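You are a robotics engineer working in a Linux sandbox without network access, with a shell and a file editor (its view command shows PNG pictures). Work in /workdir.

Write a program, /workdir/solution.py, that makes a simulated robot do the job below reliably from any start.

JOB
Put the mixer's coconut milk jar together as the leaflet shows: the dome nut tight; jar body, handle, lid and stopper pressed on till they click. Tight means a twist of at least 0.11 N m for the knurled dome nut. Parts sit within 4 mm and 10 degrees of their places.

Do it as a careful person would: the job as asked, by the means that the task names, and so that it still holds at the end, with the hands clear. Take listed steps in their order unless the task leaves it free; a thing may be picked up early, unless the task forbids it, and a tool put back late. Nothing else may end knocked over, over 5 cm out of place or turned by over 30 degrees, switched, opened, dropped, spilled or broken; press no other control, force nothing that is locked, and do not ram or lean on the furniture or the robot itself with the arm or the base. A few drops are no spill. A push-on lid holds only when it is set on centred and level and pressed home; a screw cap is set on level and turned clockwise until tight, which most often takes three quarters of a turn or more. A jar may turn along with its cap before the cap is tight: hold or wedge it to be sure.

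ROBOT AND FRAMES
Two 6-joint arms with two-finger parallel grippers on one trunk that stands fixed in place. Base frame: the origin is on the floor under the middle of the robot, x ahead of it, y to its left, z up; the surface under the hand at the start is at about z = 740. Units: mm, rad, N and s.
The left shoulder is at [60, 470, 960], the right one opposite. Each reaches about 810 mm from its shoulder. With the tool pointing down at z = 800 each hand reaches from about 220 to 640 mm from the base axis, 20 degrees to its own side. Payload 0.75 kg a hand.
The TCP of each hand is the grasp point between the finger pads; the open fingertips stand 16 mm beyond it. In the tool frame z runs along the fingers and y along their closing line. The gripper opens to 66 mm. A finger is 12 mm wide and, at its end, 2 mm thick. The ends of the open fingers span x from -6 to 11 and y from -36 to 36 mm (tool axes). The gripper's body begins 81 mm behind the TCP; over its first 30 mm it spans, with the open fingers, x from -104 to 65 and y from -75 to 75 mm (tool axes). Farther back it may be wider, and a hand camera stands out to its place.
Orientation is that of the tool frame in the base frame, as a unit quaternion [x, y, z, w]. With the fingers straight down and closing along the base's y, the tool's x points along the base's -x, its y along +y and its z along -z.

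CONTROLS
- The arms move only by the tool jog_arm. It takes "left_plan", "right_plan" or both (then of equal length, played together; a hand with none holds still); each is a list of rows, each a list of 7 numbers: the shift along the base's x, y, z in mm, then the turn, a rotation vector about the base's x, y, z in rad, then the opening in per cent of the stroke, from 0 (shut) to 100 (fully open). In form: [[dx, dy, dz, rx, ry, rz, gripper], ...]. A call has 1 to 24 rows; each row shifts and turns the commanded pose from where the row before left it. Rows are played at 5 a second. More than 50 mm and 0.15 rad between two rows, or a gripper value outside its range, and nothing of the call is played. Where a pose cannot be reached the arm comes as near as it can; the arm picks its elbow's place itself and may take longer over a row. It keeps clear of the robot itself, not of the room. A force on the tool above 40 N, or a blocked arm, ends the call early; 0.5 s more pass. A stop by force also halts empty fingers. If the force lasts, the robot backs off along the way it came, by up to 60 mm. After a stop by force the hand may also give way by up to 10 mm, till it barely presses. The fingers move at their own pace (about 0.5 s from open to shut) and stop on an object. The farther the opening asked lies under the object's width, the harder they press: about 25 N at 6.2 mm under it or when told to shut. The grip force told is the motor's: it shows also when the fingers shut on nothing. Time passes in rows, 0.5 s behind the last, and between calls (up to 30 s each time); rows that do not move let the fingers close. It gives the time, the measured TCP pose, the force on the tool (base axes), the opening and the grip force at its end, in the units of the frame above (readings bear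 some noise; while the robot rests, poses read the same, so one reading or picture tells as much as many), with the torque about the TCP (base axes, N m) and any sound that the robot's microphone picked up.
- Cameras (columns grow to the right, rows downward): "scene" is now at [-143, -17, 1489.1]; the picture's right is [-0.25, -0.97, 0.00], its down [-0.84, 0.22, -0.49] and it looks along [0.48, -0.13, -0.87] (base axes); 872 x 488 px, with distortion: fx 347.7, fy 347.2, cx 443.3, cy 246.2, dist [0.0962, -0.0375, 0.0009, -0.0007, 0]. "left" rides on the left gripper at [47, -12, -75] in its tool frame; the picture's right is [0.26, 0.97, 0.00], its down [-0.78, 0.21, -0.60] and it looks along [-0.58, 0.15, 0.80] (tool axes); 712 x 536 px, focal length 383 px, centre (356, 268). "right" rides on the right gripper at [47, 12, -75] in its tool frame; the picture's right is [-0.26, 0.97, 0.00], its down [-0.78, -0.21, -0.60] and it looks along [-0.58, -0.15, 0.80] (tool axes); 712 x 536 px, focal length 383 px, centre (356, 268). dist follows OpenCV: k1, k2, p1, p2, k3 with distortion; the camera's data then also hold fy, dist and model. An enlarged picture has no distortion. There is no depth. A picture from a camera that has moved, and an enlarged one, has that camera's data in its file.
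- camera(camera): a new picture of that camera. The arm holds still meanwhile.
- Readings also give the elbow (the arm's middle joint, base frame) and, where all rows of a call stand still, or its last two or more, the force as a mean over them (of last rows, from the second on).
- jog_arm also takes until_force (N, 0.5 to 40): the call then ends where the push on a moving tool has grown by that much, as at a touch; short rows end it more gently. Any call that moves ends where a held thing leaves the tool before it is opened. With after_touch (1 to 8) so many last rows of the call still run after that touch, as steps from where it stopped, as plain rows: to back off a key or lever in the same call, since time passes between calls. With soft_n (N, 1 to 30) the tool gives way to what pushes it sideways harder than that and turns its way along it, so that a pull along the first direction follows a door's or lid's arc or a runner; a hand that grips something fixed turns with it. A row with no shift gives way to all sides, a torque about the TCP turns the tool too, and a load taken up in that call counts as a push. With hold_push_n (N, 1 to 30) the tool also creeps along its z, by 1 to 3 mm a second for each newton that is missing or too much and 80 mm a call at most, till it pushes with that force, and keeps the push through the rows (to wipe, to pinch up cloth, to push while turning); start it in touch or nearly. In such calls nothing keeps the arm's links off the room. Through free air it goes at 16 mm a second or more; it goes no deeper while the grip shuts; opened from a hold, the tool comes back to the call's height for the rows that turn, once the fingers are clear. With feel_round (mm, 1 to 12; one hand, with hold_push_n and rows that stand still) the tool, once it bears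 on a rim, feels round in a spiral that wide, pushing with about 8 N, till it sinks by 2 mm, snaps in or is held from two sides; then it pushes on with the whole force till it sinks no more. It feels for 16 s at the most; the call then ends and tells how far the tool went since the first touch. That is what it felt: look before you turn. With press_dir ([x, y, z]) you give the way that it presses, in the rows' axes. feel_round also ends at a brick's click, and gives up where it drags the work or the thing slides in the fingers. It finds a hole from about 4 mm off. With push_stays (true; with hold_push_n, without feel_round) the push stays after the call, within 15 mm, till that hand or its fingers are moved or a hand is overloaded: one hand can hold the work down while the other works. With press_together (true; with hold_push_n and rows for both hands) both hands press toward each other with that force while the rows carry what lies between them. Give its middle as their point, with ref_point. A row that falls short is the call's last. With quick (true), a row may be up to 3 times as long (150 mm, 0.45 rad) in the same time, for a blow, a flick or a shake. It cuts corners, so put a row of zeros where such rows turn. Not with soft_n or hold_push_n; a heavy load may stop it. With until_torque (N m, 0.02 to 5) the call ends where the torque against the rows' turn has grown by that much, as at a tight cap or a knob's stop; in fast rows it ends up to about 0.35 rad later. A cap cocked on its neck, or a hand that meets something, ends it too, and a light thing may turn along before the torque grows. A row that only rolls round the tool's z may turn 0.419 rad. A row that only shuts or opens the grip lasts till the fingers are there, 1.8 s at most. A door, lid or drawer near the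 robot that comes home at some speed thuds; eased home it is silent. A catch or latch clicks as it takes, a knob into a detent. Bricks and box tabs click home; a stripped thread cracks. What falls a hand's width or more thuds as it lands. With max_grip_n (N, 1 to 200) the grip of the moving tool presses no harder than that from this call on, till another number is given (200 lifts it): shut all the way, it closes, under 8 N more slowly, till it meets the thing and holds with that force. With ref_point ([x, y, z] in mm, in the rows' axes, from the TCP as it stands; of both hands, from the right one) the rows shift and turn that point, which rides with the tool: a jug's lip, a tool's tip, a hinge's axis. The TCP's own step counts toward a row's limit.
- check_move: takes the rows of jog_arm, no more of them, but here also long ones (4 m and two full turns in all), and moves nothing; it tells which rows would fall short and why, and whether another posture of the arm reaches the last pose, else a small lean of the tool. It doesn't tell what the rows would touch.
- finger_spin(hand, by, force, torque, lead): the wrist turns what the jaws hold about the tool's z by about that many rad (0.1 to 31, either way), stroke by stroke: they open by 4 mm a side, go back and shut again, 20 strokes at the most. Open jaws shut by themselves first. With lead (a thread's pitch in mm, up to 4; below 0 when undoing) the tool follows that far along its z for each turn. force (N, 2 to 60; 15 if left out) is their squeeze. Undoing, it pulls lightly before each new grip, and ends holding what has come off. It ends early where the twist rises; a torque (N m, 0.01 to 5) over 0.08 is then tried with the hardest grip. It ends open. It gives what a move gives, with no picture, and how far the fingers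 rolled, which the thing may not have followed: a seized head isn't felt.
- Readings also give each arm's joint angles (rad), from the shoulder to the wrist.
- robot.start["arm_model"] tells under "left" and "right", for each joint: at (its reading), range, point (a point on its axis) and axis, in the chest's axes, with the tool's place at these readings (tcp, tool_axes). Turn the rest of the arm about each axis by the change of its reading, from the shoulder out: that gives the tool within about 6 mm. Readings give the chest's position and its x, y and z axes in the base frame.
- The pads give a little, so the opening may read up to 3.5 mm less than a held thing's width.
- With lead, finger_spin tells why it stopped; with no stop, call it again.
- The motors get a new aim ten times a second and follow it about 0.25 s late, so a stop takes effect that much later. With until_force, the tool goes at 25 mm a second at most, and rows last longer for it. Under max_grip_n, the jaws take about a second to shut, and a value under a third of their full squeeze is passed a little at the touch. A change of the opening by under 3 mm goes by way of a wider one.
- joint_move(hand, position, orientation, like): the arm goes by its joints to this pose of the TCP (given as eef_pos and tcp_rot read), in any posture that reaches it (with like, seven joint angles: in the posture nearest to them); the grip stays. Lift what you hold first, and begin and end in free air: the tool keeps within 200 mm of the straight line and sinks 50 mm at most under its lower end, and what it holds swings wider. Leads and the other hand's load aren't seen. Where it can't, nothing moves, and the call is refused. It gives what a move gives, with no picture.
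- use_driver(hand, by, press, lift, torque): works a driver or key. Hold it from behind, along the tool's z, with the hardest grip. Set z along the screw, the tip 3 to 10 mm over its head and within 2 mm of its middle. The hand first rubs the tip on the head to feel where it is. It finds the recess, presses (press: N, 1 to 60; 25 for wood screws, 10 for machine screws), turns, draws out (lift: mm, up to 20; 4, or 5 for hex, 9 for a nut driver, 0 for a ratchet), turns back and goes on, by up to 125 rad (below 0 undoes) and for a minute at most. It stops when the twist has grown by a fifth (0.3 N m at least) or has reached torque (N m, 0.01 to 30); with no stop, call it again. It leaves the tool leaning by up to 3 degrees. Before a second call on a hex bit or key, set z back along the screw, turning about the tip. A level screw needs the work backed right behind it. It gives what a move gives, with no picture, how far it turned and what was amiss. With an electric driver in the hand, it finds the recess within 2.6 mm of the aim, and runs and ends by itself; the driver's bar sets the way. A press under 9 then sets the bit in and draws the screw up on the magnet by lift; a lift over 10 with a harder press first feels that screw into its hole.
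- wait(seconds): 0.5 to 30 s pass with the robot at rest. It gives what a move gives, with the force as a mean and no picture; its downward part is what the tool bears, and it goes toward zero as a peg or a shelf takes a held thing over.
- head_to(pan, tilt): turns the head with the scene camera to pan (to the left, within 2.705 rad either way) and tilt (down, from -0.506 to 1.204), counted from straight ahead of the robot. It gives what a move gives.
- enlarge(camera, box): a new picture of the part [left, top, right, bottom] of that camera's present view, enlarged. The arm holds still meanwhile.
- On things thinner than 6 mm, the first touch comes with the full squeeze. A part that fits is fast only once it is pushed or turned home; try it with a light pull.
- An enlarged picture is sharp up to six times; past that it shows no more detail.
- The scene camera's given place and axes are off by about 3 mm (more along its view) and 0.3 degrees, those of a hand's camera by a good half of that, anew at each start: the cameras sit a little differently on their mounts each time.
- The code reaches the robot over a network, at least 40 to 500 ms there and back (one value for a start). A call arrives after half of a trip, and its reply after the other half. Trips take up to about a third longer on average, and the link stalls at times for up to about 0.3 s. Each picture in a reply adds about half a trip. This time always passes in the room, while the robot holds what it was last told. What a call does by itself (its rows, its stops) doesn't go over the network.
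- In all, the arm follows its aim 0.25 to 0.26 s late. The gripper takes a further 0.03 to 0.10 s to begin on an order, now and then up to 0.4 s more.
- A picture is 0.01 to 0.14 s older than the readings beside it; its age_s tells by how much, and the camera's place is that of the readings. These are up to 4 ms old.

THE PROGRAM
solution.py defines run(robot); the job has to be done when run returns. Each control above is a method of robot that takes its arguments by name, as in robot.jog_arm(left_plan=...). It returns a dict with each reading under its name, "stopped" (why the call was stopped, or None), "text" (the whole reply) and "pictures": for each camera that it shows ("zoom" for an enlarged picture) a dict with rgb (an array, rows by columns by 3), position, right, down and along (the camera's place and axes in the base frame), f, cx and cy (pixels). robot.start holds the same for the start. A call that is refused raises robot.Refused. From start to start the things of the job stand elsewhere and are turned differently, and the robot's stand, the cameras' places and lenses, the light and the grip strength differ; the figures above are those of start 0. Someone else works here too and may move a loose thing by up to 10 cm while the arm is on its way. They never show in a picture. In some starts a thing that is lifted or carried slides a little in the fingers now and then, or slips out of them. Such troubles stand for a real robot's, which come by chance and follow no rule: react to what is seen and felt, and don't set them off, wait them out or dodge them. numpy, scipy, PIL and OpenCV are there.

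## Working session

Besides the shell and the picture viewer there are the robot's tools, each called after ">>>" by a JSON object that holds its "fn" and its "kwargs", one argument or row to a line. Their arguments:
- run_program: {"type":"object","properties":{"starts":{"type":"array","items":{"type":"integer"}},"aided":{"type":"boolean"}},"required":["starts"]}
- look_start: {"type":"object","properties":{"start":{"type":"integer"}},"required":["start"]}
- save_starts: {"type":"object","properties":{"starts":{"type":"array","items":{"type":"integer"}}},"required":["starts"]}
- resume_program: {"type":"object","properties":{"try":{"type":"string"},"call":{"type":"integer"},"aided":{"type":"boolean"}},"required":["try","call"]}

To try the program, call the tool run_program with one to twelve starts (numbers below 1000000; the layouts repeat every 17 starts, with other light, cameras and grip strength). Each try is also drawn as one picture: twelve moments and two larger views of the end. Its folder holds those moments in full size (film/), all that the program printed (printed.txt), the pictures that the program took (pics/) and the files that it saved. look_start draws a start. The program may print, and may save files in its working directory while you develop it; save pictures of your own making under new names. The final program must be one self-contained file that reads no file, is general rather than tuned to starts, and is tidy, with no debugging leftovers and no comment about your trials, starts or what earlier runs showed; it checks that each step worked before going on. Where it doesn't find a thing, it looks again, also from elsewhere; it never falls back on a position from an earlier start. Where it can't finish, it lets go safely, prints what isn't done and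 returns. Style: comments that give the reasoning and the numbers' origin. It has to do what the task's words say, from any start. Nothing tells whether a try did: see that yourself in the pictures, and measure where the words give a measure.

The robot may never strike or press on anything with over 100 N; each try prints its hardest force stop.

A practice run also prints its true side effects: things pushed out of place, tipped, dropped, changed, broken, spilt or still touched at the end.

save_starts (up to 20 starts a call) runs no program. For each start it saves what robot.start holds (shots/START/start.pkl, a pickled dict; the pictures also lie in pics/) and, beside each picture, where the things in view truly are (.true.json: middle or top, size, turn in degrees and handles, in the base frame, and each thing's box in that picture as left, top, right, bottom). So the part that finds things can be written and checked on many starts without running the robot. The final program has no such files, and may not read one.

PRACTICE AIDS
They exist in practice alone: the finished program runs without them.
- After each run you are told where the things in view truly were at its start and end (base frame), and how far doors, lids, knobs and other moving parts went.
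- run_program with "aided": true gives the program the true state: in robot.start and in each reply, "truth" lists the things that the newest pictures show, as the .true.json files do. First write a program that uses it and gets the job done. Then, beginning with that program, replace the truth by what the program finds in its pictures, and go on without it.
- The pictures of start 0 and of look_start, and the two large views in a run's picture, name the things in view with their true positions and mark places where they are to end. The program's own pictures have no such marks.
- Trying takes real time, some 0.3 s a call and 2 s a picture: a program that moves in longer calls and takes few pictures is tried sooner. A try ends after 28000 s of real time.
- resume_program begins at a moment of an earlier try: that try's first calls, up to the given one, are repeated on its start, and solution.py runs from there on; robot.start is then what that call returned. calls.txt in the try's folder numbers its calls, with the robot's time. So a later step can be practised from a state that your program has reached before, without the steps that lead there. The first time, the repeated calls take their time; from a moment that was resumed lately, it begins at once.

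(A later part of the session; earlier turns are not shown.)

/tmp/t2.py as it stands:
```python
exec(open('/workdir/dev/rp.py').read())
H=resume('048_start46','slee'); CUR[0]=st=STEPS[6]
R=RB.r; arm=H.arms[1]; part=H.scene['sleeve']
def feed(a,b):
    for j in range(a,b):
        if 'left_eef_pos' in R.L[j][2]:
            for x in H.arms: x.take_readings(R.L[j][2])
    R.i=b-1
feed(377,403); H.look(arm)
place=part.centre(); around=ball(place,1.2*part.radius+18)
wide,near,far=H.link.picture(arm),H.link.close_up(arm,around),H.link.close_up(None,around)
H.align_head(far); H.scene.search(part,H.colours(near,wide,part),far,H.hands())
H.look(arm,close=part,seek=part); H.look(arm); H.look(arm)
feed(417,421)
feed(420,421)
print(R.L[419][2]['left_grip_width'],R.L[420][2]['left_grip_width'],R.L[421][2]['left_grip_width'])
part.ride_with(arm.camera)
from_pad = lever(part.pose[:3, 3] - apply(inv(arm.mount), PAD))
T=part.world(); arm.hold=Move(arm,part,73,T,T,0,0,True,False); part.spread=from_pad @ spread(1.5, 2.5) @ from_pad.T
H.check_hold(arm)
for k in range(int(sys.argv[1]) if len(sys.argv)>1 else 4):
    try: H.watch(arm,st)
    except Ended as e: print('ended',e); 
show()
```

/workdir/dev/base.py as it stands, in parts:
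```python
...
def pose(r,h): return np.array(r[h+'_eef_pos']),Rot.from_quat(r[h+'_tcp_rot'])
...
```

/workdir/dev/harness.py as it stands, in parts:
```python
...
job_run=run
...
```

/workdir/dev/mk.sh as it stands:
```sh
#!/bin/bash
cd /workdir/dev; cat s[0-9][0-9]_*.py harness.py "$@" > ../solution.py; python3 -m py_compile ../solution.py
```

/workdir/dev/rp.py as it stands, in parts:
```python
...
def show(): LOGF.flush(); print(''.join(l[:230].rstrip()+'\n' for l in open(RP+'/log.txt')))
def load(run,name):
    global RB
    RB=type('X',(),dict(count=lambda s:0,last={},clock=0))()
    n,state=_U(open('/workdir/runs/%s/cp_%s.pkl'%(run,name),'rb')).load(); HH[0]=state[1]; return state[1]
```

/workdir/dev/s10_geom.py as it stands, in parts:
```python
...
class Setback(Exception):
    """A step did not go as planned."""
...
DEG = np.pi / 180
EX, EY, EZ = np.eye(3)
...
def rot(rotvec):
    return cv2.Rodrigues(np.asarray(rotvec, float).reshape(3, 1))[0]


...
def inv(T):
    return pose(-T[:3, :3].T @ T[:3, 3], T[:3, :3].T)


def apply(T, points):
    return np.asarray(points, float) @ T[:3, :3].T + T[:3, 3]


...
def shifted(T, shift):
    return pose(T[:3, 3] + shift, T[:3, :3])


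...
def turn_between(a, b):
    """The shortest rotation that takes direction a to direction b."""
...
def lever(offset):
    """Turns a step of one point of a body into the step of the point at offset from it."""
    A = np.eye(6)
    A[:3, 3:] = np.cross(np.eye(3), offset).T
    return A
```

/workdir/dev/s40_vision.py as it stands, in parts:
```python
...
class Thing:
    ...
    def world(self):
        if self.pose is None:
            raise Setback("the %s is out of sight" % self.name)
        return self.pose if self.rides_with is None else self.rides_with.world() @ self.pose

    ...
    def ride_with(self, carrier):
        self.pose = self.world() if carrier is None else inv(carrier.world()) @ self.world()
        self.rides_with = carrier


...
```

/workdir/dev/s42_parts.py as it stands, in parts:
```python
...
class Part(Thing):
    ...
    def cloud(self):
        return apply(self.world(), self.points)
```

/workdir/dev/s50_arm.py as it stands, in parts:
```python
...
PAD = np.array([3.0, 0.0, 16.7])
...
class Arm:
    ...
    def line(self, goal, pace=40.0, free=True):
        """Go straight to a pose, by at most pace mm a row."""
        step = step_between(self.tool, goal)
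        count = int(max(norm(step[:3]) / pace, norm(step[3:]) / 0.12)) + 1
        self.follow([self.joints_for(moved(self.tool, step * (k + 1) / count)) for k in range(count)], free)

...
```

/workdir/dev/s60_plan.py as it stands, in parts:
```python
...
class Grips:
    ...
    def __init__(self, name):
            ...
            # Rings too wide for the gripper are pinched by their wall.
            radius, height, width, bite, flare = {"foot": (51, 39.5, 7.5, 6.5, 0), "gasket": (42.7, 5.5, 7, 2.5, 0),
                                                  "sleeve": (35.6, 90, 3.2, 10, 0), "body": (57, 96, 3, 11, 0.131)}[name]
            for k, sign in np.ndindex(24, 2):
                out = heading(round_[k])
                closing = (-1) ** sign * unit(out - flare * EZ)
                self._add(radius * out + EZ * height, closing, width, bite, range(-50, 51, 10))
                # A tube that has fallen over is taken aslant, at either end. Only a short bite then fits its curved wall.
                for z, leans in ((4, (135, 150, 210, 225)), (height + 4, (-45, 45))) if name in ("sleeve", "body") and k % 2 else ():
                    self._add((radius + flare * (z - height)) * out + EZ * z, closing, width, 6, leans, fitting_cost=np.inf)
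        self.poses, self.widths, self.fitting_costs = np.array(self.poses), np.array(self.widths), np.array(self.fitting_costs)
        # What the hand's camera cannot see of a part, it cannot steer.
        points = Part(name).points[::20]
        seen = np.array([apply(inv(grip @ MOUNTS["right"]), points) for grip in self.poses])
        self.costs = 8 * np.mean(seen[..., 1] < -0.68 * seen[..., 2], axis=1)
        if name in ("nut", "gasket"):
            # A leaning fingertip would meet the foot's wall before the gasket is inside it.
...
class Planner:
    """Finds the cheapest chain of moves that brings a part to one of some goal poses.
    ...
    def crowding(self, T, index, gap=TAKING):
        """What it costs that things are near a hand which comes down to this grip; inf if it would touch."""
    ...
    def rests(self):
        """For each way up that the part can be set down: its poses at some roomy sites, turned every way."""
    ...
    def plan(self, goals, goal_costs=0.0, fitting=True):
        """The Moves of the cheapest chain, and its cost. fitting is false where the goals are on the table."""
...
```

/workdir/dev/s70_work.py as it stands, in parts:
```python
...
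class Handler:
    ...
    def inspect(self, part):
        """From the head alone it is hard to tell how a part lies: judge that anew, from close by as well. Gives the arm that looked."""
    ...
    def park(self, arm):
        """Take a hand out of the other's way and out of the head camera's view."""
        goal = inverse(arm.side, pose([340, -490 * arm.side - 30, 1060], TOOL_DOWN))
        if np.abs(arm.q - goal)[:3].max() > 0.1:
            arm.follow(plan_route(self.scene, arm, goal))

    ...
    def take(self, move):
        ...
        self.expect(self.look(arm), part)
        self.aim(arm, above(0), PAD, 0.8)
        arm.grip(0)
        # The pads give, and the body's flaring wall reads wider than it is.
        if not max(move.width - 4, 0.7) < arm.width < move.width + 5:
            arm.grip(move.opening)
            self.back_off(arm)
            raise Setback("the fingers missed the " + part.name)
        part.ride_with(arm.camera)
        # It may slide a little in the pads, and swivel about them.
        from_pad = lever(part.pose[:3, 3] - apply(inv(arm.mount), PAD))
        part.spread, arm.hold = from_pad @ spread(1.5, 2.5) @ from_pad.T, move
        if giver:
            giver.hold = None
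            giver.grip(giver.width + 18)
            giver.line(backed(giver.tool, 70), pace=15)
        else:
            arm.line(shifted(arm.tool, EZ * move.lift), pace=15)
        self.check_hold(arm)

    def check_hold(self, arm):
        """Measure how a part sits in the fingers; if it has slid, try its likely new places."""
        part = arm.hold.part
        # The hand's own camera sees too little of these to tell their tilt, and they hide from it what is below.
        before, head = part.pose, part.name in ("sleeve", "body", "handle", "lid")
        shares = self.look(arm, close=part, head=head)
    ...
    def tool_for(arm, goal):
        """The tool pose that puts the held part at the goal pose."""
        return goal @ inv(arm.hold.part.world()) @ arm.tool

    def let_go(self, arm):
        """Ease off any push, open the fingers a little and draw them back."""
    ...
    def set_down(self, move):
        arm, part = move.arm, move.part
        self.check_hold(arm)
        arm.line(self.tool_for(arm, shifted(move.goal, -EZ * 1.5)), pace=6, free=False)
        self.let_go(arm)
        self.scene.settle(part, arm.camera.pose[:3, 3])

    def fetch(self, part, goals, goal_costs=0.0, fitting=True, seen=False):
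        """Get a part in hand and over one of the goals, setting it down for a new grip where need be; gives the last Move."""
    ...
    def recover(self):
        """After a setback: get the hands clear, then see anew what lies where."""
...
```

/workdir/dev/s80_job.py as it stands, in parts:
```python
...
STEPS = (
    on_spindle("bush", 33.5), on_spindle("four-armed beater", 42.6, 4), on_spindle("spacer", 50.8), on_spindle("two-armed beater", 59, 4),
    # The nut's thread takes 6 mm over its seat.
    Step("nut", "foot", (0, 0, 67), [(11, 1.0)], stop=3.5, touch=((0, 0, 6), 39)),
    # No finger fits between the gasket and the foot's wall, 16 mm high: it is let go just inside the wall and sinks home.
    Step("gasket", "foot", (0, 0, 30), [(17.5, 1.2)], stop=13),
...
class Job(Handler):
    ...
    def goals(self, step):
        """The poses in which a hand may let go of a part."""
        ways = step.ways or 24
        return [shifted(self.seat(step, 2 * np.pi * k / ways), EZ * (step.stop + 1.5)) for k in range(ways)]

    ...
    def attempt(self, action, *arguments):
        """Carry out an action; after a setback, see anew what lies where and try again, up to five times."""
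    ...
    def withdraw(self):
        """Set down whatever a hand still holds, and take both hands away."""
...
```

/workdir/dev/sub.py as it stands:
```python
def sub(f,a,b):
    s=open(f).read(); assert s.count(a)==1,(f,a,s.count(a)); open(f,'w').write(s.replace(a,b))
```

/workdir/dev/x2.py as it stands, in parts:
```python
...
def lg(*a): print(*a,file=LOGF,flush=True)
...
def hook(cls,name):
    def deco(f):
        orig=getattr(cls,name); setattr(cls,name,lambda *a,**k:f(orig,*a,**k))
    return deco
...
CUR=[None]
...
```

```bash
cd /workdir/dev; sed -i 's/((4, (135, 150, 210, 225)), (height + 4, (-45, 45)))/((4, (130, 145, 215, 230)), (height + 5, (-50, 50)))/' s60_plan.py; cat > /tmp/t8.py <<'E'
exec(open('/workdir/dev/rp.py').read())
H=load('048_start46','body'); rng=np.random.default_rng(1)
name=sys.argv[1]; part=H.scene[name]; st=[s for s in STEPS if s.name==name][0]
if name=='sleeve': part.rides_with=None; H.scene['body'].pose=pose([560,330,740])
for n in range(12):
    R=rot(EZ*n*30*DEG)@turn_between(part.ups[1],EZ)@rot(EZ*(-50*DEG))
    T=pose(np.array([[500,120,0],[450,-10,0]][n%2])-R@part.middle,R); part.pose=T; T[2,3]+=752-12*(n%2)-part.cloud()[:,2].min()
    P=Planner(H.scene,H.arms,part)
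    try: P.plan(H.goals(st))
    except Setback as e: lg(n,e)
for i in range(len(P.grips.poses)): P.crowding(T,i)
print(''.join('X' if P.fouled[i] else '.' for i in range(200,300)))
show()
E
(OMP_NUM_THREADS=1 python3 /tmp/t8.py body > /tmp/o1 2>&1 & RP=/tmp/rp2 OMP_NUM_THREADS=1 python3 /tmp/t8.py sleeve > /tmp/o2 2>&1; wait); cat /tmp/o1 /tmp/o2
```

```text
XX..X..X........XXX..X..X........XXX........XXX........XXX..X..X........XXX..X..X........XXX........
 PLAN body 3.7s cost 16.1 (r 400 67>31 [325. -91.])
 PLAN body 3.5s cost 16.1 (r 400 67>31 [325. -91.])
2 no hand has a way to bring the body to its place
3 no hand has a way to bring the body to its place
 PLAN body 3.1s cost 24.1 (l 55 60>50 [470. -48.][0. 0. 1.]) (r 363 7>7 [325. -91.])
 PLAN body 3.4s cost 17.8 (l 103 68>31 [325. -91.])
 PLAN body 3.7s cost 16.2 (l 400 67>31 [325. -91.])
 PLAN body 3.4s cost 22.8 (l 486 55>50 [480. -86.][0. 0. 1.]) (r 27 7>7 [325. -91.])
 PLAN body 3.5s cost 22.7 (l 374 54>50 [472. -43.][0. 0. 1.]) (r 397 7>7 [325. -91.])
 PLAN body 3.4s cost 26.7 (r 404 58>41 [325. -91.])
 PLAN body 3.2s cost 21.5 (r 159 67>31 [325. -91.])
 PLAN body 3.4s cost 22.5 (r 111 48>50 [ 429. -211.][0. 0. 1.]) (r 363 7>7 [325. -91.])

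XX..X.XXX......XXXX..X.XXX......XXXXX......XXXXX......XXXX..X.XXX......XXXX..X.XXX......XXXXX......X
 PLAN sleeve 5.3s cost 29.4 (l 541 42>50 [448. -72.][0. 0. 1.]) (r 27 0>0 [325. -91.])
 PLAN sleeve 5.1s cost 29.4 (r 541 42>50 [448. -72.][0. 0. 1.]) (r 27 0>0 [325. -91.])
 PLAN sleeve 4.8s cost 26.5 (r 485 42>50 [448. -72.][0. 0. 1.]) (r 643 0>0 [325. -91.])
 PLAN sleeve 5.2s cost 15.8 (r 550 71>20 [325. -91.])
4 no hand has a way to bring the sleeve to its place
5 no hand has a way to bring the sleeve to its place
6 no hand has a way to bring the sleeve to its place
7 no hand has a way to bring the sleeve to its place
 PLAN sleeve 5.1s cost 33.0 (r 220 56>56 [ 527. -383.][1. 0. 0.]) (r 175 70>20 [325. -91.])
 PLAN sleeve 5.1s cost 25.3 (l 541 42>50 [448. -72.][0. 0. 1.]) (r 27 0>0 [325. -91.])
 PLAN sleeve 5.3s cost 25.7 (l 541 42>50 [448. -72.][0. 0. 1.]) (r 27 0>0 [325. -91.])
 PLAN sleeve 5.2s cost 30.7 (r 110 57>50 [448. -72.][0. 0. 1.]) (r 363 0>0 [325. -91.])
```

```bash
cd /workdir/dev; cat > /tmp/e.py <<'E'
from sub import sub
sub('s70_work.py',"""        part.ride_with(arm.camera)
        # It may slide a little in the pads, and swivel about them.
        from_pad = lever(part.pose[:3, 3] - apply(inv(arm.mount), PAD))
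""","""        taken_from, pad = part.world(), apply(inv(arm.mount), PAD)
        part.ride_with(arm.camera)
        # It may slide a little in the pads, and swivel about them.
        from_pad, gripped = lever(part.pose[:3, 3] - pad), part.pose
""")
sub('s70_work.py',"""            arm.line(shifted(arm.tool, EZ * move.lift), pace=15)
        self.check_hold(arm)
""","""            arm.line(shifted(arm.tool, EZ * move.lift), pace=15)
        self.check_hold(arm)
        # A part that has lost a third of its bite would not stay in the fingers on the way.
        if not giver and (inv(arm.tool) @ arm.camera.pose)[2, :3] @ (apply(part.pose @ inv(gripped), pad) - pad) > 5.5:
            arm.line(self.tool_for(arm, taken_from), pace=6, free=False)
            self.let_go(arm)
            raise Setback("the %s slid in the fingers" % part.name)
""")
sub('s70_work.py',"(inv(arm.tool) @ arm.camera.pose)[2, :3] @","arm.mount[2, :3] @")
E
PYTHONPATH=. python3 /tmp/e.py; cat >> x2.py <<'E'
import fcntl,ctypes
_libc=ctypes.CDLL('libc.so.6'); _libc.mallopt(-3,1<<20); _libc.mallopt(-1,4<<20)
@hook(Handler,'survey')
def _(o,H):
    for a in H.arms: H.park(a)
    with open('/tmp/survey%d.lock'%(os.getpid()%3),'w') as f:
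        fcntl.flock(f,fcntl.LOCK_EX); o(H)
    _libc.malloc_trim(0)
E
cat > edrop.py <<'E'
START=int(os.getcwd().split('start')[-1]); DROPS={48:'body',50:'sleeve'}
def main(rb):
    if START not in DROPS: return job_run(rb)
    H=HH[0]=Job(rb); H.attempt(H.survey); H.attempt(H.site_foot); part=H.scene[DROPS[START]]
    def lay():
        H.inspect(part); goals=Planner(H.scene,H.arms,part).rests()[1]
        H.set_down(H.fetch(part,lambda:goals,fitting=False,seen=True))
    CUR[0]=[s for s in STEPS if s.name==part.name][0]
    H.attempt(lay); part.pose=None; lg('LAID'); H.recover()
    for step in STEPS[6:]:
        if step.name=='sleeve' and part.name=='body': continue
        H.heard_before=len(H.link.catches); H.attempt(H.fit_part,step)
    H.withdraw()
E
./mk.sh x2.py edrop.py; free -m; cat > /tmp/t9.py <<'E'
exec(open('/workdir/dev/rp.py').read())
H=load('048_start46','slee')
for n in ('body','sleeve'):
    part=H.scene[n]; P=Planner(H.scene,H.arms,part); P.plan(P.rests()[1],fitting=False)
show()
E
OMP_NUM_THREADS=1 python3 /tmp/t9.py; OMP_NUM_THREADS=1 python3 /tmp/t2.py 1 | tail -4
```

```text
               total        used        free      shared  buff/cache   available
Mem:            3984         337        3476          13         393        3647
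Swap:              0           0           0
 PLAN body 22.3s cost 12.5 (l 318 51>33 [524. 155.])
 PLAN sleeve 8.3s cost 15.4 (l 119 13>73 [442. 162.])

  L6 #424 l 24.5mm 0.3d | sleeve 0.58/501 4.4mm 3.4d
  SIGHT 11.7mm 0.5d
  L7 #428 l 448.2mm 58.4d | foot 0.65/255 4.7mm 0.2d | sleeve 0.54/500 1.2mm 0.7d off [-11.4  -6.2  41.5] rot [0.1 1.2 0. ]  TRUE r foot [326, -92, 779] y128.0 t0 | sleeve [316, -97, 863] y119.0 t1
```

>>> {"fn": "run_program", "kwargs": {
  "starts": [57,58,59,60,61,62,47,49,48,50],
  "aided": true
}}

```text
start 57: the program ran to its end; ended at 1218 s after 787 calls; force stops 0; side effects: none; picture: runs/049_start57/film.png
truly, at the start (base frame, mm): jar foot middle [354.0, -227.0, 779.0], turned -70.0 degrees; black seal bush middle [287.0, -470.0, 763.0], turned -69.0 degrees; four-armed beater middle [333.0, -592.0, 763.0], turned -69.0 degrees; brass spacer middle [347.0, -447.0, 763.0], turned -69.0 degrees; two-armed beater middle [408.0, -563.0, 763.0], turned -69.0 degrees; red gasket middle [536.0, -578.0, 756.0], turned -13.0 degrees; filter sleeve middle [529.0, 167.0, 796.0], turned -14.0 degrees; knurled dome nut middle [575.0, -277.0, 750.0], turned -139.0 degrees; jar body middle [492.0, -29.0, 804.0], turned -77.0 degrees; jar handle middle [334.0, -24.0, 763.0], turned -31.0 degrees; milk jar lid middle [369.0, 162.0, 767.0], turned 61.0 degrees; white stopper middle [555.0, -341.0, 755.0], turned 105.0 degrees; jar parts board middle [371.0, 44.0, 788.0], turned -93.0 degrees; beater parts board middle [407.0, -505.0, 753.0], turned -69.0 degrees; jar leaflet middle [737.0, -288.0, 873.0], turned -90.0 degrees
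truly, at the end (base frame, mm): jar foot middle [316.0, -178.0, 779.0], turned 163.0 degrees; red gasket middle [317.0, -179.0, 774.0], turned -42.0 degrees; jar body middle [319.0, -168.0, 831.0], turned 73.0 degrees; jar handle middle [343.0, -93.0, 835.0], turned 73.0 degrees; milk jar lid middle [316.0, -178.0, 890.0], turned -166.0 degrees; white stopper middle [316.0, -178.0, 911.0], turned -47.0 degrees; beater parts board middle [409.0, -504.0, 753.0], turned -69.0 degrees; red tape gun middle [522.0, 468.0, 769.0], turned 0.0 degrees; brown carton right bottom flap middle [407.0, 658.0, 744.0], turned to -0.0 degrees (shut 90.0, open 0.0); brown carton back bottom flap middle [403.0, 691.0, 751.0], turned to 0.0 degrees (shut 90.0, open 0.0); brown carton right wall middle [493.0, 658.0, 744.0], turned to 2.0 degrees (shut 90.0, open 0.0); brown carton back wall middle [493.0, 691.0, 751.0], turned to 178.0 degrees (shut 90.0, open 0.0); brown carton right top flap middle [579.0, 658.0, 744.0], turned to -0.0 degrees (shut 90.0, open 0.0)
truly, parts that move: brown carton right bottom flap turns from 90 (shut) to 0 (open) degrees: -0 at the start, -0 to -0 on the way, -0 at the end; brown carton back bottom flap turns from 90 (shut) to 0 (open) degrees: 0 at the start, 0 to 0 on the way, 0 at the end; brown carton right wall turns from 90 (shut) to 0 (open) degrees: 2 at the start, 2 to 2 on the way, 2 at the end; brown carton back wall turns from 90 (shut) to 0 (open) degrees: 178 at the start, 178 to 178 on the way, 178 at the end; brown carton right top flap turns from 90 (shut) to 0 (open) degrees: -0 at the start, -0 to -0 on the way, -0 at the end
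bush four spac two- nut gask slee body hand lid stop The jar is put together.

start 58: the program ran to its end; ended at 1655 s after 902 calls; force stops 0; side effects: none; picture: runs/049_start58/film.png
truly, at the start (base frame, mm): jar foot middle [469.0, -154.0, 779.0], turned -78.0 degrees; black seal bush middle [288.0, -290.0, 763.0], turned -90.0 degrees; four-armed beater middle [288.0, -420.0, 763.0], turned -90.0 degrees; brass spacer middle [353.0, -290.0, 763.0], turned -90.0 degrees; two-armed beater middle [368.0, -420.0, 763.0], turned -90.0 degrees; red gasket middle [492.0, -373.0, 756.0], turned -175.0 degrees; filter sleeve middle [529.0, 289.0, 795.0], turned 100.0 degrees; knurled dome nut middle [573.0, -474.0, 750.0], turned 150.0 degrees; jar body middle [463.0, 40.0, 804.0], turned -111.0 degrees; jar handle middle [351.0, 28.0, 763.0], turned -174.0 degrees; milk jar lid middle [385.0, 242.0, 767.0], turned -76.0 degrees; white stopper middle [570.0, -263.0, 756.0], turned 157.0 degrees; jar parts board middle [380.0, 128.0, 788.0], turned -88.0 degrees; beater parts board middle [388.0, -365.0, 753.0], turned -90.0 degrees; jar leaflet middle [701.0, -112.0, 873.0], turned -92.0 degrees
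truly, at the end (base frame, mm): jar foot middle [316.0, -171.0, 779.0], turned 118.0 degrees; four-armed beater middle [315.0, -171.0, 787.0], turned 120.0 degrees; two-armed beater middle [316.0, -171.0, 803.0], turned 116.0 degrees; filter sleeve middle [316.0, -171.0, 819.0], turned -81.0 degrees; knurled dome nut middle [316.0, -171.0, 817.0], turned -119.0 degrees; jar body middle [311.0, -162.0, 831.0], turned 118.0 degrees; jar handle middle [273.0, -92.0, 835.0], turned 118.0 degrees; milk jar lid middle [316.0, -171.0, 890.0], turned 135.0 degrees; white stopper middle [316.0, -171.0, 911.0], turned 60.0 degrees; beater parts board middle [388.0, -365.0, 753.0], turned -90.0 degrees; red tape gun middle [522.0, 568.0, 769.0], turned 0.0 degrees; brown carton right bottom flap middle [407.0, 758.0, 744.0], turned to -0.0 degrees (shut 90.0, open 0.0)
truly, parts that move: brown carton right bottom flap turns from 90 (shut) to 0 (open) degrees: -0 at the start, -0 to -0 on the way, -0 at the end
bush four spac two- the fingers missed the nut
no hand has a way to bring the nut to its place
nut gask slee body hand lid stop The jar is put together.

start 59: the program ran to its end; ended at 1110 s after 759 calls; force stops 0; side effects: none; picture: runs/049_start59/film.png
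truly, at the start (base frame, mm): jar foot middle [372.0, -122.0, 779.0], turned 171.0 degrees; black seal bush middle [321.0, -266.0, 763.0], turned -89.0 degrees; four-armed beater middle [324.0, -396.0, 763.0], turned -89.0 degrees; brass spacer middle [386.0, -265.0, 763.0], turned -89.0 degrees; two-armed beater middle [404.0, -395.0, 763.0], turned -89.0 degrees; red gasket middle [564.0, -288.0, 756.0], turned 166.0 degrees; filter sleeve middle [590.0, 282.0, 796.0], turned -92.0 degrees; knurled dome nut middle [550.0, -171.0, 750.0], turned -98.0 degrees; jar body middle [563.0, 150.0, 804.0], turned -16.0 degrees; jar handle middle [575.0, -65.0, 751.0], turned -76.0 degrees; milk jar lid middle [371.0, 224.0, 767.0], turned -93.0 degrees; white stopper middle [363.0, -489.0, 756.0], turned 54.0 degrees; jar parts board middle [443.0, 155.0, 788.0], turned -93.0 degrees; beater parts board middle [423.0, -339.0, 753.0], turned -89.0 degrees
truly, at the end (base frame, mm): jar foot middle [325.0, -54.0, 779.0], turned 17.0 degrees; four-armed beater middle [325.0, -54.0, 787.0], turned -165.0 degrees; two-armed beater middle [325.0, -53.0, 803.0], turned 17.0 degrees; knurled dome nut middle [325.0, -54.0, 817.0], turned -15.0 degrees; jar body middle [328.0, -64.0, 831.0], turned -73.0 degrees; jar handle middle [351.0, -140.0, 835.0], turned -74.0 degrees; milk jar lid middle [325.0, -54.0, 890.0], turned 99.0 degrees; white stopper middle [325.0, -54.0, 911.0], turned 117.0 degrees; beater parts board middle [422.0, -339.0, 753.0], turned -89.0 degrees; red tape gun middle [572.0, 618.0, 769.0], turned 0.0 degrees; jar parts board middle [443.0, 155.0, 788.0], turned -93.0 degrees
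the foot is not where it was
bush four spac two- nut gask slee body hand lid stop The jar is put together.

start 60: the program ran to its end; ended at 1358 s after 793 calls; force stops 0; side effects: none; picture: runs/049_start60/film.png
truly, at the start (base frame, mm): jar foot middle [438.0, -65.0, 779.0], turned -90.0 degrees; black seal bush middle [300.0, -247.0, 763.0], turned -80.0 degrees; four-armed beater middle [322.0, -376.0, 763.0], turned -80.0 degrees; brass spacer middle [364.0, -236.0, 763.0], turned -80.0 degrees; two-armed beater middle [401.0, -362.0, 763.0], turned -80.0 degrees; red gasket middle [409.0, -450.0, 752.0], turned 10.0 degrees; filter sleeve middle [522.0, 272.0, 801.0], turned -27.0 degrees; knurled dome nut middle [537.0, -207.0, 762.0], turned 15.0 degrees; jar body middle [475.0, 86.0, 804.0], turned 3.0 degrees; jar handle middle [341.0, 212.0, 763.0], turned -176.0 degrees; milk jar lid middle [344.0, 331.0, 763.0], turned -168.0 degrees; white stopper middle [316.0, -185.0, 757.0], turned 19.0 degrees; jar parts board middle [420.0, 165.0, 788.0], turned -93.0 degrees; beater parts board middle [411.0, -304.0, 753.0], turned -80.0 degrees; jar leaflet middle [735.0, -78.0, 873.0], turned -97.0 degrees
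truly, at the end (base frame, mm): jar foot middle [303.0, -69.0, 779.0], turned -108.0 degrees; four-armed beater middle [303.0, -69.0, 787.0], turned -107.0 degrees; two-armed beater middle [303.0, -69.0, 803.0], turned -108.0 degrees; red gasket middle [303.0, -69.0, 774.0], turned 132.0 degrees; knurled dome nut middle [303.0, -69.0, 817.0], turned -161.0 degrees; jar body middle [300.0, -79.0, 831.0], turned -108.0 degrees; jar handle middle [276.0, -155.0, 835.0], turned -108.0 degrees; milk jar lid middle [303.0, -69.0, 890.0], turned 10.0 degrees; white stopper middle [303.0, -69.0, 911.0], turned -73.0 degrees; beater parts board middle [411.0, -305.0, 753.0], turned -80.0 degrees; red tape gun middle [522.0, 618.0, 769.0], turned 0.0 degrees; jar parts board middle [420.0, 165.0, 788.0], turned -93.0 degrees
truly, parts that move: brown carton right bottom flap turns from 90 (shut) to 0 (open) degrees: -0 at the start, -0 to -0 on the way, -0 at the end
bush four spac two- nut the foot is not where it was
gask slee body hand lid stop The jar is put together.

start 61: the program ran to its end; ended at 1297 s after 827 calls; force stops 0; side effects: none; picture: runs/049_start61/film.png
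truly, at the start (base frame, mm): jar foot middle [590.0, -200.0, 779.0], turned 80.0 degrees; black seal bush middle [389.0, -440.0, 763.0], turned -83.0 degrees; four-armed beater middle [405.0, -569.0, 763.0], turned -83.0 degrees; brass spacer middle [454.0, -432.0, 763.0], turned -83.0 degrees; two-armed beater middle [485.0, -559.0, 763.0], turned -83.0 degrees; red gasket middle [631.0, -399.0, 754.0], turned 103.0 degrees; filter sleeve middle [600.0, 201.0, 795.0], turned 43.0 degrees; knurled dome nut middle [464.0, -152.0, 750.0], turned 147.0 degrees; jar body middle [556.0, 1.0, 804.0], turned 176.0 degrees; jar handle middle [367.0, -2.0, 763.0], turned -172.0 degrees; milk jar lid middle [429.0, 184.0, 765.0], turned 34.0 degrees; white stopper middle [375.0, -301.0, 756.0], turned 156.0 degrees; jar parts board middle [474.0, 37.0, 788.0], turned -90.0 degrees
truly, at the end (base frame, mm): jar foot middle [370.0, -174.0, 779.0], turned -108.0 degrees; filter sleeve middle [371.0, -175.0, 819.0], turned 177.0 degrees; jar body middle [373.0, -164.0, 831.0], turned 73.0 degrees; jar handle middle [397.0, -88.0, 835.0], turned 72.0 degrees; milk jar lid middle [370.0, -174.0, 890.0], turned -75.0 degrees; white stopper middle [370.0, -174.0, 911.0], turned -131.0 degrees; beater parts board middle [497.0, -502.0, 753.0], turned -83.0 degrees; brown carton right bottom flap middle [507.0, 658.0, 744.0], turned to -0.0 degrees (shut 90.0, open 0.0); brown carton back bottom flap middle [503.0, 691.0, 751.0], turned to 0.0 degrees (shut 90.0, open 0.0); red tape gun middle [622.0, 473.0, 769.0], turned 10.0 degrees
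truly, parts that move: brown carton right bottom flap turns from 90 (shut) to 0 (open) degrees: -0 at the start, -0 to -0 on the way, -0 at the end; brown carton back bottom flap turns from 90 (shut) to 0 (open) degrees: 0 at the start, 0 to 0 on the way, 0 at the end; brown carton right wall turns from 90 (shut) to 0 (open) degrees: 2 at the start, 2 to 2 on the way, 2 at the end
bush four spac two- nut the foot is not where it was
the right arm was stopped: stopped in row 1 (right hand): the held thing left the tool; the commanded pose is now the measured one
gask slee body hand lid stop The jar is put together.

start 62: the program ran to its end; ended at 1595 s after 919 calls; force stops 0; side effects: none; picture: runs/049_start62/film.png
truly, at the start (base frame, mm): jar foot middle [468.0, -75.0, 779.0], turned -90.0 degrees; black seal bush middle [321.0, -303.0, 763.0], turned -80.0 degrees; four-armed beater middle [344.0, -431.0, 763.0], turned -80.0 degrees; brass spacer middle [385.0, -292.0, 763.0], turned -80.0 degrees; two-armed beater middle [423.0, -417.0, 763.0], turned -80.0 degrees; red gasket middle [572.0, -362.0, 756.0], turned 117.0 degrees; filter sleeve middle [491.0, 340.0, 796.0], turned -60.0 degrees; knurled dome nut middle [364.0, -102.0, 750.0], turned 147.0 degrees; jar body middle [569.0, 179.0, 804.0], turned -172.0 degrees; jar handle middle [425.0, 7.0, 753.0], turned 118.0 degrees; milk jar lid middle [353.0, 333.0, 764.0], turned -103.0 degrees; white stopper middle [608.0, -242.0, 755.0], turned -46.0 degrees; beater parts board middle [433.0, -359.0, 753.0], turned -80.0 degrees; jar parts board middle [438.0, 180.0, 788.0], turned -90.0 degrees; jar leaflet middle [760.0, -73.0, 873.0], turned -89.0 degrees
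truly, at the end (base frame, mm): jar foot middle [337.0, -141.0, 779.0], turned 0.0 degrees; jar body middle [337.0, -131.0, 831.0], turned 90.0 degrees; jar handle middle [336.0, -51.0, 835.0], turned 92.0 degrees; milk jar lid middle [337.0, -141.0, 890.0], turned 123.0 degrees; white stopper middle [337.0, -141.0, 911.0], turned 74.0 degrees; beater parts board middle [433.0, -359.0, 753.0], turned -80.0 degrees; red tape gun middle [572.0, 618.0, 769.0], turned 0.0 degrees; jar parts board middle [438.0, 180.0, 788.0], turned -90.0 degrees
truly, parts that move: brown carton right bottom flap turns from 90 (shut) to 0 (open) degrees: -0 at the start, -0 to -0 on the way, -0 at the end; brown carton right wall turns from 90 (shut) to 0 (open) degrees: 2 at the start, 2 to 2 on the way, 2 at the end
bush four spac two- nut gask the sleeve is not where it was
slee body hand lid stop The jar is put together.

start 47: the program ran to its end; ended at 679 s after 366 calls; force stops 0; side effects: none; picture: runs/049_start47/film.png
truly, at the start (base frame, mm): jar foot middle [374.0, -139.0, 779.0], turned -144.0 degrees; black seal bush middle [289.0, -296.0, 763.0], turned -90.0 degrees; four-armed beater middle [289.0, -426.0, 763.0], turned -90.0 degrees; brass spacer middle [354.0, -296.0, 763.0], turned -90.0 degrees; two-armed beater middle [369.0, -426.0, 763.0], turned -90.0 degrees; red gasket middle [450.0, -319.0, 756.0], turned -53.0 degrees; filter sleeve middle [507.0, 303.0, 796.0], turned -161.0 degrees; knurled dome nut middle [571.0, -340.0, 750.0], turned -27.0 degrees; jar body middle [504.0, 79.0, 804.0], turned 97.0 degrees; jar handle middle [306.0, -1.0, 795.0], turned -31.0 degrees; milk jar lid middle [345.0, 268.0,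 766.0], turned 122.0 degrees; white stopper middle [517.0, -196.0, 756.0], turned -90.0 degrees; beater parts board middle [389.0, -371.0, 753.0], turned -90.0 degrees; jar parts board middle [417.0, 132.0, 788.0], turned -86.0 degrees; jar leaflet middle [753.0, -163.0, 873.0], turned -87.0 degrees
truly, at the end (base frame, mm): jar foot middle [363.0, -153.0, 779.0], turned 52.0 degrees; black seal bush middle [363.0, -152.0, 778.0], turned 119.0 degrees; four-armed beater middle [363.0, -152.0, 787.0], turned 55.0 degrees; two-armed beater middle [363.0, -152.0, 803.0], turned 50.0 degrees; red gasket middle [363.0, -152.0, 774.0], turned -70.0 degrees; filter sleeve middle [507.0, 303.0, 796.0], turned -161.0 degrees; knurled dome nut middle [363.0, -153.0, 817.0], turned -171.0 degrees; jar body middle [504.0, 79.0, 804.0], turned 97.0 degrees; jar handle middle [306.0, -1.0, 795.0], turned -31.0 degrees; milk jar lid middle [345.0, 268.0, 766.0], turned 122.0 degrees; white stopper middle [517.0, -196.0, 756.0], turned -90.0 degrees; beater parts board middle [388.0, -371.0, 753.0], turned -90.0 degrees; red tape gun middle [522.0, 568.0, 769.0], turned 0.0 degrees; brown carton right bottom flap middle [407.0, 758.0, 744.0], turned to -0.0 degrees (shut 90.0, open 0.0)
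truly, parts that move: brown carton right bottom flap turns from 90 (shut) to 0 (open) degrees: -0 at the start, -0 to -0 on the way, -0 at the end; brown carton right wall turns from 90 (shut) to 0 (open) degrees: 2 at the start, 2 to 2 on the way, 2 at the end
bush four spac two- nut gask no hand has a way to bring the sleeve to its place
no hand has a way to bring the sleeve to its place
no hand has a way to bring the sleeve to its place
no hand has a way to bring the sleeve to its place
no hand has a way to bring the sleeve to its place
no hand has a way to bring the sleeve to its place
Giving up: too many setbacks
Not done: these parts are not fitted: sleeve, body, handle, lid, stopper

start 49: the program ran to its end; ended at 895 s after 552 calls; force stops 1, the hardest at 40 N; side effects: mj jar is still touched; mj board r is still touched; picture: runs/049_start49/film.png
truly, at the start (base frame, mm): jar foot middle [540.0, -114.0, 779.0], turned -120.0 degrees; black seal bush middle [372.0, -274.0, 763.0], turned -92.0 degrees; four-armed beater middle [368.0, -403.0, 763.0], turned -92.0 degrees; brass spacer middle [437.0, -276.0, 763.0], turned -92.0 degrees; two-armed beater middle [447.0, -406.0, 763.0], turned -92.0 degrees; red gasket middle [576.0, -498.0, 752.0], turned -127.0 degrees; filter sleeve middle [635.0, 301.0, 795.0], turned -180.0 degrees; knurled dome nut middle [563.0, -252.0, 762.0], turned -175.0 degrees; jar body middle [625.0, 134.0, 804.0], turned 76.0 degrees; jar handle middle [422.0, -3.0, 762.0], turned -146.0 degrees; milk jar lid middle [445.0, 261.0, 767.0], turned -121.0 degrees; white stopper middle [399.0, -92.0, 756.0], turned -75.0 degrees; jar parts board middle [489.0, 132.0, 788.0], turned -88.0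 degrees; beater parts board middle [469.0, -352.0, 753.0], turned -92.0 degrees
truly, at the end (base frame, mm): jar foot middle [473.0, -160.0, 779.0], turned 12.0 degrees; red gasket middle [473.0, -160.0, 774.0], turned 42.0 degrees; filter sleeve middle [472.0, -160.0, 819.0], turned 71.0 degrees; jar body middle [535.0, -334.0, 871.0], turned 26.0 degrees; jar handle middle [422.0, -3.0, 762.0], turned -146.0 degrees; milk jar lid middle [445.0, 261.0, 767.0], turned -121.0 degrees; white stopper middle [399.0, -92.0, 756.0], turned -75.0 degrees; beater parts board middle [469.0, -352.0, 753.0], turned -92.0 degrees; jar leaflet middle [814.0, -187.0, 873.0], turned -79.0 degrees; jar parts board middle [489.0, 132.0, 788.0], turned -88.0 degrees; red tape gun middle [622.0, 568.0, 769.0], turned 0.0 degrees
truly, parts that move: brown carton right bottom flap turns from 90 (shut) to 0 (open) degrees: -0 at the start, -0 to -0 on the way, -0 at the end
bush four spac two- nut gask slee the right arm cannot reach that far
the right arm cannot reach that far
the right arm cannot reach that far
the right arm cannot reach that far
the right arm cannot reach that far
the right arm cannot reach that far
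Giving up: too many setbacks
the right arm was stopped: stopped in row 24 (right hand): the force on the tool passed its limit at 40 N (the readings are from after the stop); the commanded pose is now the measured one
EXC RuntimeError('dev abort')

start 48: the program ran to its end; ended at 695 s after 360 calls; force stops 0; side effects: none; picture: runs/049_start48/film.png
truly, at the start (base frame, mm): jar foot middle [465.0, -181.0, 779.0], turned -10.0 degrees; black seal bush middle [288.0, -340.0, 763.0], turned -90.0 degrees; four-armed beater middle [288.0, -470.0, 763.0], turned -90.0 degrees; brass spacer middle [353.0, -340.0, 763.0], turned -90.0 degrees; two-armed beater middle [368.0, -470.0, 763.0], turned -90.0 degrees; red gasket middle [489.0, -542.0, 754.0], turned -39.0 degrees; filter sleeve middle [474.0, 260.0, 789.0], turned -120.0 degrees; knurled dome nut middle [502.0, -448.0, 762.0], turned 6.0 degrees; jar body middle [492.0, 14.0, 804.0], turned 162.0 degrees; jar handle middle [279.0, -187.0, 755.0], turned 131.0 degrees; milk jar lid middle [324.0, 223.0, 766.0], turned -167.0 degrees; white stopper middle [415.0, -435.0, 768.0], turned -95.0 degrees; jar parts board middle [365.0, 84.0, 788.0], turned -89.0 degrees; beater parts board middle [388.0, -415.0, 753.0], turned -90.0 degrees; jar leaflet middle [715.0, -239.0, 873.0], turned -85.0 degrees
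truly, at the end (base frame, mm): jar foot middle [410.0, -123.0, 779.0], turned -15.0 degrees; black seal bush middle [288.0, -340.0, 763.0], turned -90.0 degrees; four-armed beater middle [288.0, -470.0, 763.0], turned -90.0 degrees; brass spacer middle [353.0, -340.0, 763.0], turned -90.0 degrees; two-armed beater middle [368.0, -470.0, 763.0], turned -90.0 degrees; red gasket middle [489.0, -542.0, 754.0], turned -39.0 degrees; filter sleeve middle [474.0, 260.0, 789.0], turned -120.0 degrees; knurled dome nut middle [502.0, -448.0, 762.0], turned 6.0 degrees; jar body middle [400.0, -120.0, 831.0], turned 166.0 degrees; jar handle middle [547.0, -137.0, 755.0], turned -5.0 degrees; milk jar lid middle [324.0, 223.0, 766.0], turned -167.0 degrees; white stopper middle [415.0, -435.0, 768.0], turned -95.0 degrees; jar leaflet middle [715.0, -239.0, 873.0], turned -85.0 degrees; beater parts board middle [388.0, -415.0, 753.0], turned -90.0 degrees; red tape gun middle [522.0, 518.0, 769.0], turned 0.0 degrees; jar parts board middle [365.0, 84.0, 788.0], turned -89.0 degrees
truly, parts that move: brown carton right bottom flap turns from 90 (shut) to 0 (open) degrees: -0 at the start, -0 to -0 on the way, -0 at the end; brown carton back bottom flap turns from 90 (shut) to 0 (open) degrees: 0 at the start, 0 to 0 on the way, 0 at the end
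the foot is not where it was
body the right arm cannot reach that far
the handle is not where it was
no hand has a way to bring the handle to its place
no hand has a way to bring the handle to its place
EXC RuntimeError('dev abort')

start 50: the program ran to its end; ended at 880 s after 579 calls; force stops 0; side effects: none; picture: runs/049_start50/film.png
truly, at the start (base frame, mm): jar foot middle [528.0, -188.0, 779.0], turned -94.0 degrees; black seal bush middle [371.0, -349.0, 763.0], turned -88.0 degrees; four-armed beater middle [374.0, -479.0, 763.0], turned -88.0 degrees; brass spacer middle [436.0, -347.0, 763.0], turned -88.0 degrees; two-armed beater middle [454.0, -477.0, 763.0], turned -88.0 degrees; red gasket middle [394.0, -269.0, 751.0], turned -88.0 degrees; filter sleeve middle [490.0, 217.0, 801.0], turned -160.0 degrees; knurled dome nut middle [344.0, -137.0, 750.0], turned -127.0 degrees; jar body middle [515.0, 41.0, 804.0], turned -84.0 degrees; jar handle middle [324.0, 125.0, 763.0], turned -127.0 degrees; milk jar lid middle [346.0, 247.0, 762.0], turned 117.0 degrees; white stopper middle [569.0, -562.0, 756.0], turned -59.0 degrees; jar parts board middle [440.0, 89.0, 788.0], turned -84.0 degrees; beater parts board middle [473.0, -421.0, 753.0], turned -88.0 degrees
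truly, at the end (base frame, mm): jar foot middle [455.0, -115.0, 779.0], turned -104.0 degrees; black seal bush middle [371.0, -349.0, 763.0], turned -88.0 degrees; four-armed beater middle [374.0, -479.0, 763.0], turned -88.0 degrees; brass spacer middle [436.0, -347.0, 763.0], turned -88.0 degrees; two-armed beater middle [454.0, -477.0, 763.0], turned -88.0 degrees; red gasket middle [394.0, -269.0, 751.0], turned -88.0 degrees; filter sleeve middle [455.0, -114.0, 819.0], turned -133.0 degrees; knurled dome nut middle [344.0, -137.0, 750.0], turned -127.0 degrees; jar body middle [452.0, -125.0, 831.0], turned -105.0 degrees; jar handle middle [432.0, -202.0, 835.0], turned -104.0 degrees; milk jar lid middle [455.0, -115.0, 892.0], turned -111.0 degrees; white stopper middle [455.0, -115.0, 913.0], turned -140.0 degrees; beater parts board middle [473.0, -421.0, 753.0], turned -88.0 degrees; red tape gun middle [571.0, 519.0, 769.0], turned 0.0 degrees; brown carton right bottom flap middle [457.0, 708.0, 744.0], turned to -0.0 degrees (shut 90.0, open 0.0); brown carton back bottom flap middle [453.0, 741.0, 751.0], turned to 0.0 degrees (shut 90.0, open 0.0)
truly, parts that move: brown carton right bottom flap turns from 90 (shut) to 0 (open) degrees: -0 at the start, -0 to -0 on the way, -0 at the end; brown carton back bottom flap turns from 90 (shut) to 0 (open) degrees: 0 at the start, 0 to 0 on the way, 0 at the end; brown carton back wall turns from 90 (shut) to 0 (open) degrees: 178 at the start, 178 to 178 on the way, 178 at the end
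the sleeve is not in its seat
slee body the left arm cannot reach that far
hand the lid is not where it was
lid stop
```

```bash
sort -k2 -n /tmp/memlog | tail -3; awk 'NR%12==0' /tmp/memlog | tr '\n' ';'; cd /workdir/runs; for r in 049*; do echo $r $(grep END $r/log.txt); grep -h "SETBACK\|SIGHT\|RECONS" $r/log.txt | cut -c1-170 | uniq -c -f2 | head -20; done
```

```text
02:32:27 1696 2288 8.76
02:36:48 1768 2216 6.40
02:35:48 1830 2154 6.28
02:13:04 1401 2583 4.10;02:17:04 1283 2701 6.07;02:21:05 1411 2573 4.29;02:25:06 1342 2642 4.24;02:29:06 1433 2551 3.79;02:33:07 1693 2291 10.07;02:37:08 1644 2340 7.47;02:41:09 1360 2624 4.59;02:45:10 1231 2753 6.05;02:49:11 1332 2652 6.54;02:53:12 1205 2779 4.59;02:57:12 1090 2894 1.89;03:01:13 826 3157 1.61;03:05:13 717 3267 0.77;03:09:14 566 3418 0.27;03:13:14 475 3509 0.24;049_start47 END t655 calls 365 cpu 282 mem 337 catches []
      6 SETBACK #305 no hand has a way to bring the sleeve to its place @ ['fit_part', 'put_on', 'fetch', 'plan']
049_start48
      1 SETBACK #22 the foot is not where it was @ ['site_foot', 'fetch', 'take', 'expect']
      1   RECONSIDER foot 0.2mm 1.7d
      1   SIGHT 10.6mm 0.7d
      1   SIGHT 16.1mm 1.7d
      2   SIGHT 10.1mm 1.0d
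      1 SETBACK #192 the right arm cannot reach that far @ ['fit_part', 'put_on', 'insert', 'aim', 'line', 'joints_for']
      1 SETBACK #320 the handle is not where it was @ ['fit_part', 'push_home', 'hover', 'expect']
      2 SETBACK #340 no hand has a way to bring the handle to its place @ ['fit_part', 'put_on', 'fetch', 'plan']
049_start49 END t794 calls 550 cpu 400 mem 339 catches []
      1   RECONSIDER spacer 2.2mm 11.7d
      1 SETBACK #518 the right arm cannot reach that far @ ['fit_part', 'put_on', 'insert', 'aim', 'line', 'joints_for']
      5 SETBACK #526 the right arm cannot reach that far @ ['fit_part', 'put_on', 'fetch', 'joints_for']
049_start50
      1   SIGHT 13.6mm 1.2d
      1 SETBACK #175 the sleeve is not in its seat @ ['fit_part']
      1 SETBACK #318 the left arm cannot reach that far @ ['fit_part', 'put_on', 'fetch', 'take', 'aim', 'line', 'joints_for']
      1 SETBACK #435 the lid is not where it was @ ['fit_part', 'put_on', 'fetch', 'take', 'expect']
      1   SIGHT 12.7mm 0.3d
      1   RECONSIDER stopper 1.2mm 5.8d
049_start57 END t1212 calls 786 cpu 563 mem 346 catches [1, 1, 1, 1]
      1   SIGHT 4.9mm 0.7d
      1   SIGHT 6.3mm 0.5d
      1   RECONSIDER stopper 1.5mm 6.0d
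049_start58 END t1648 calls 901 cpu 676 mem 362 catches [1, 1, 1, 1]
      1   RECONSIDER spacer 0.7mm 5.4d
      1 SETBACK #249 the fingers missed the nut @ ['fit_part', 'put_on', 'fetch', 'take']
      1 SETBACK #261 no hand has a way to bring the nut to its place @ ['fit_part', 'put_on', 'fetch', 'plan']
      1   RECONSIDER nut 7.2mm 12.3d
      1   RECONSIDER nut 0.4mm 5.6d
      1   RECONSIDER nut 7.2mm 0.5d
049_start59 END t1103 calls 758 cpu 476 mem 336 catches [1, 1, 1, 1]
      1 SETBACK #22 the foot is not where it was @ ['site_foot', 'fetch', 'take', 'expect']
      1   RECONSIDER foot 0.3mm 1.9d
049_start60 END t1350 calls 792 cpu 537 mem 338 catches [1, 1, 1, 1]
      1   RECONSIDER spacer 1.7mm 5.1d
      1   RECONSIDER nut 1.4mm 12.5d
      1   RECONSIDER nut 7.0mm 12.4d
      1   RECONSIDER nut 6.9mm 12.0d
      1   RECONSIDER nut 1.3mm 5.8d
      1 SETBACK #403 the foot is not where it was @ ['fit_part', 'put_on', 'insert', 'watch', 'expect']
      1   SIGHT 8.1mm 1.0d
      1   SIGHT 5.4mm 0.4d
049_start61 END t1292 calls 826 cpu 594 mem 358 catches [1, 1, 1, 1]
      1   RECONSIDER spacer 6.2mm 10.5d
      1 SETBACK #352 the foot is not where it was @ ['site_foot', 'set_down', 'check_hold', 'expect']
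      1   SIGHT 4.6mm 0.3d
      1   SIGHT 4.1mm 0.2d
049_start62 END t1588 calls 918 cpu 660 mem 337 catches [1, 1, 1, 1]
      1 SETBACK #428 the sleeve is not where it was @ ['fit_part', 'put_on', 'fetch', 'inspect']
      1   SIGHT 4.4mm 0.1d
      1   RECONSIDER stopper 2.9mm 2.5d
      1   RECONSIDER stopper 2.5mm 12.2d
```

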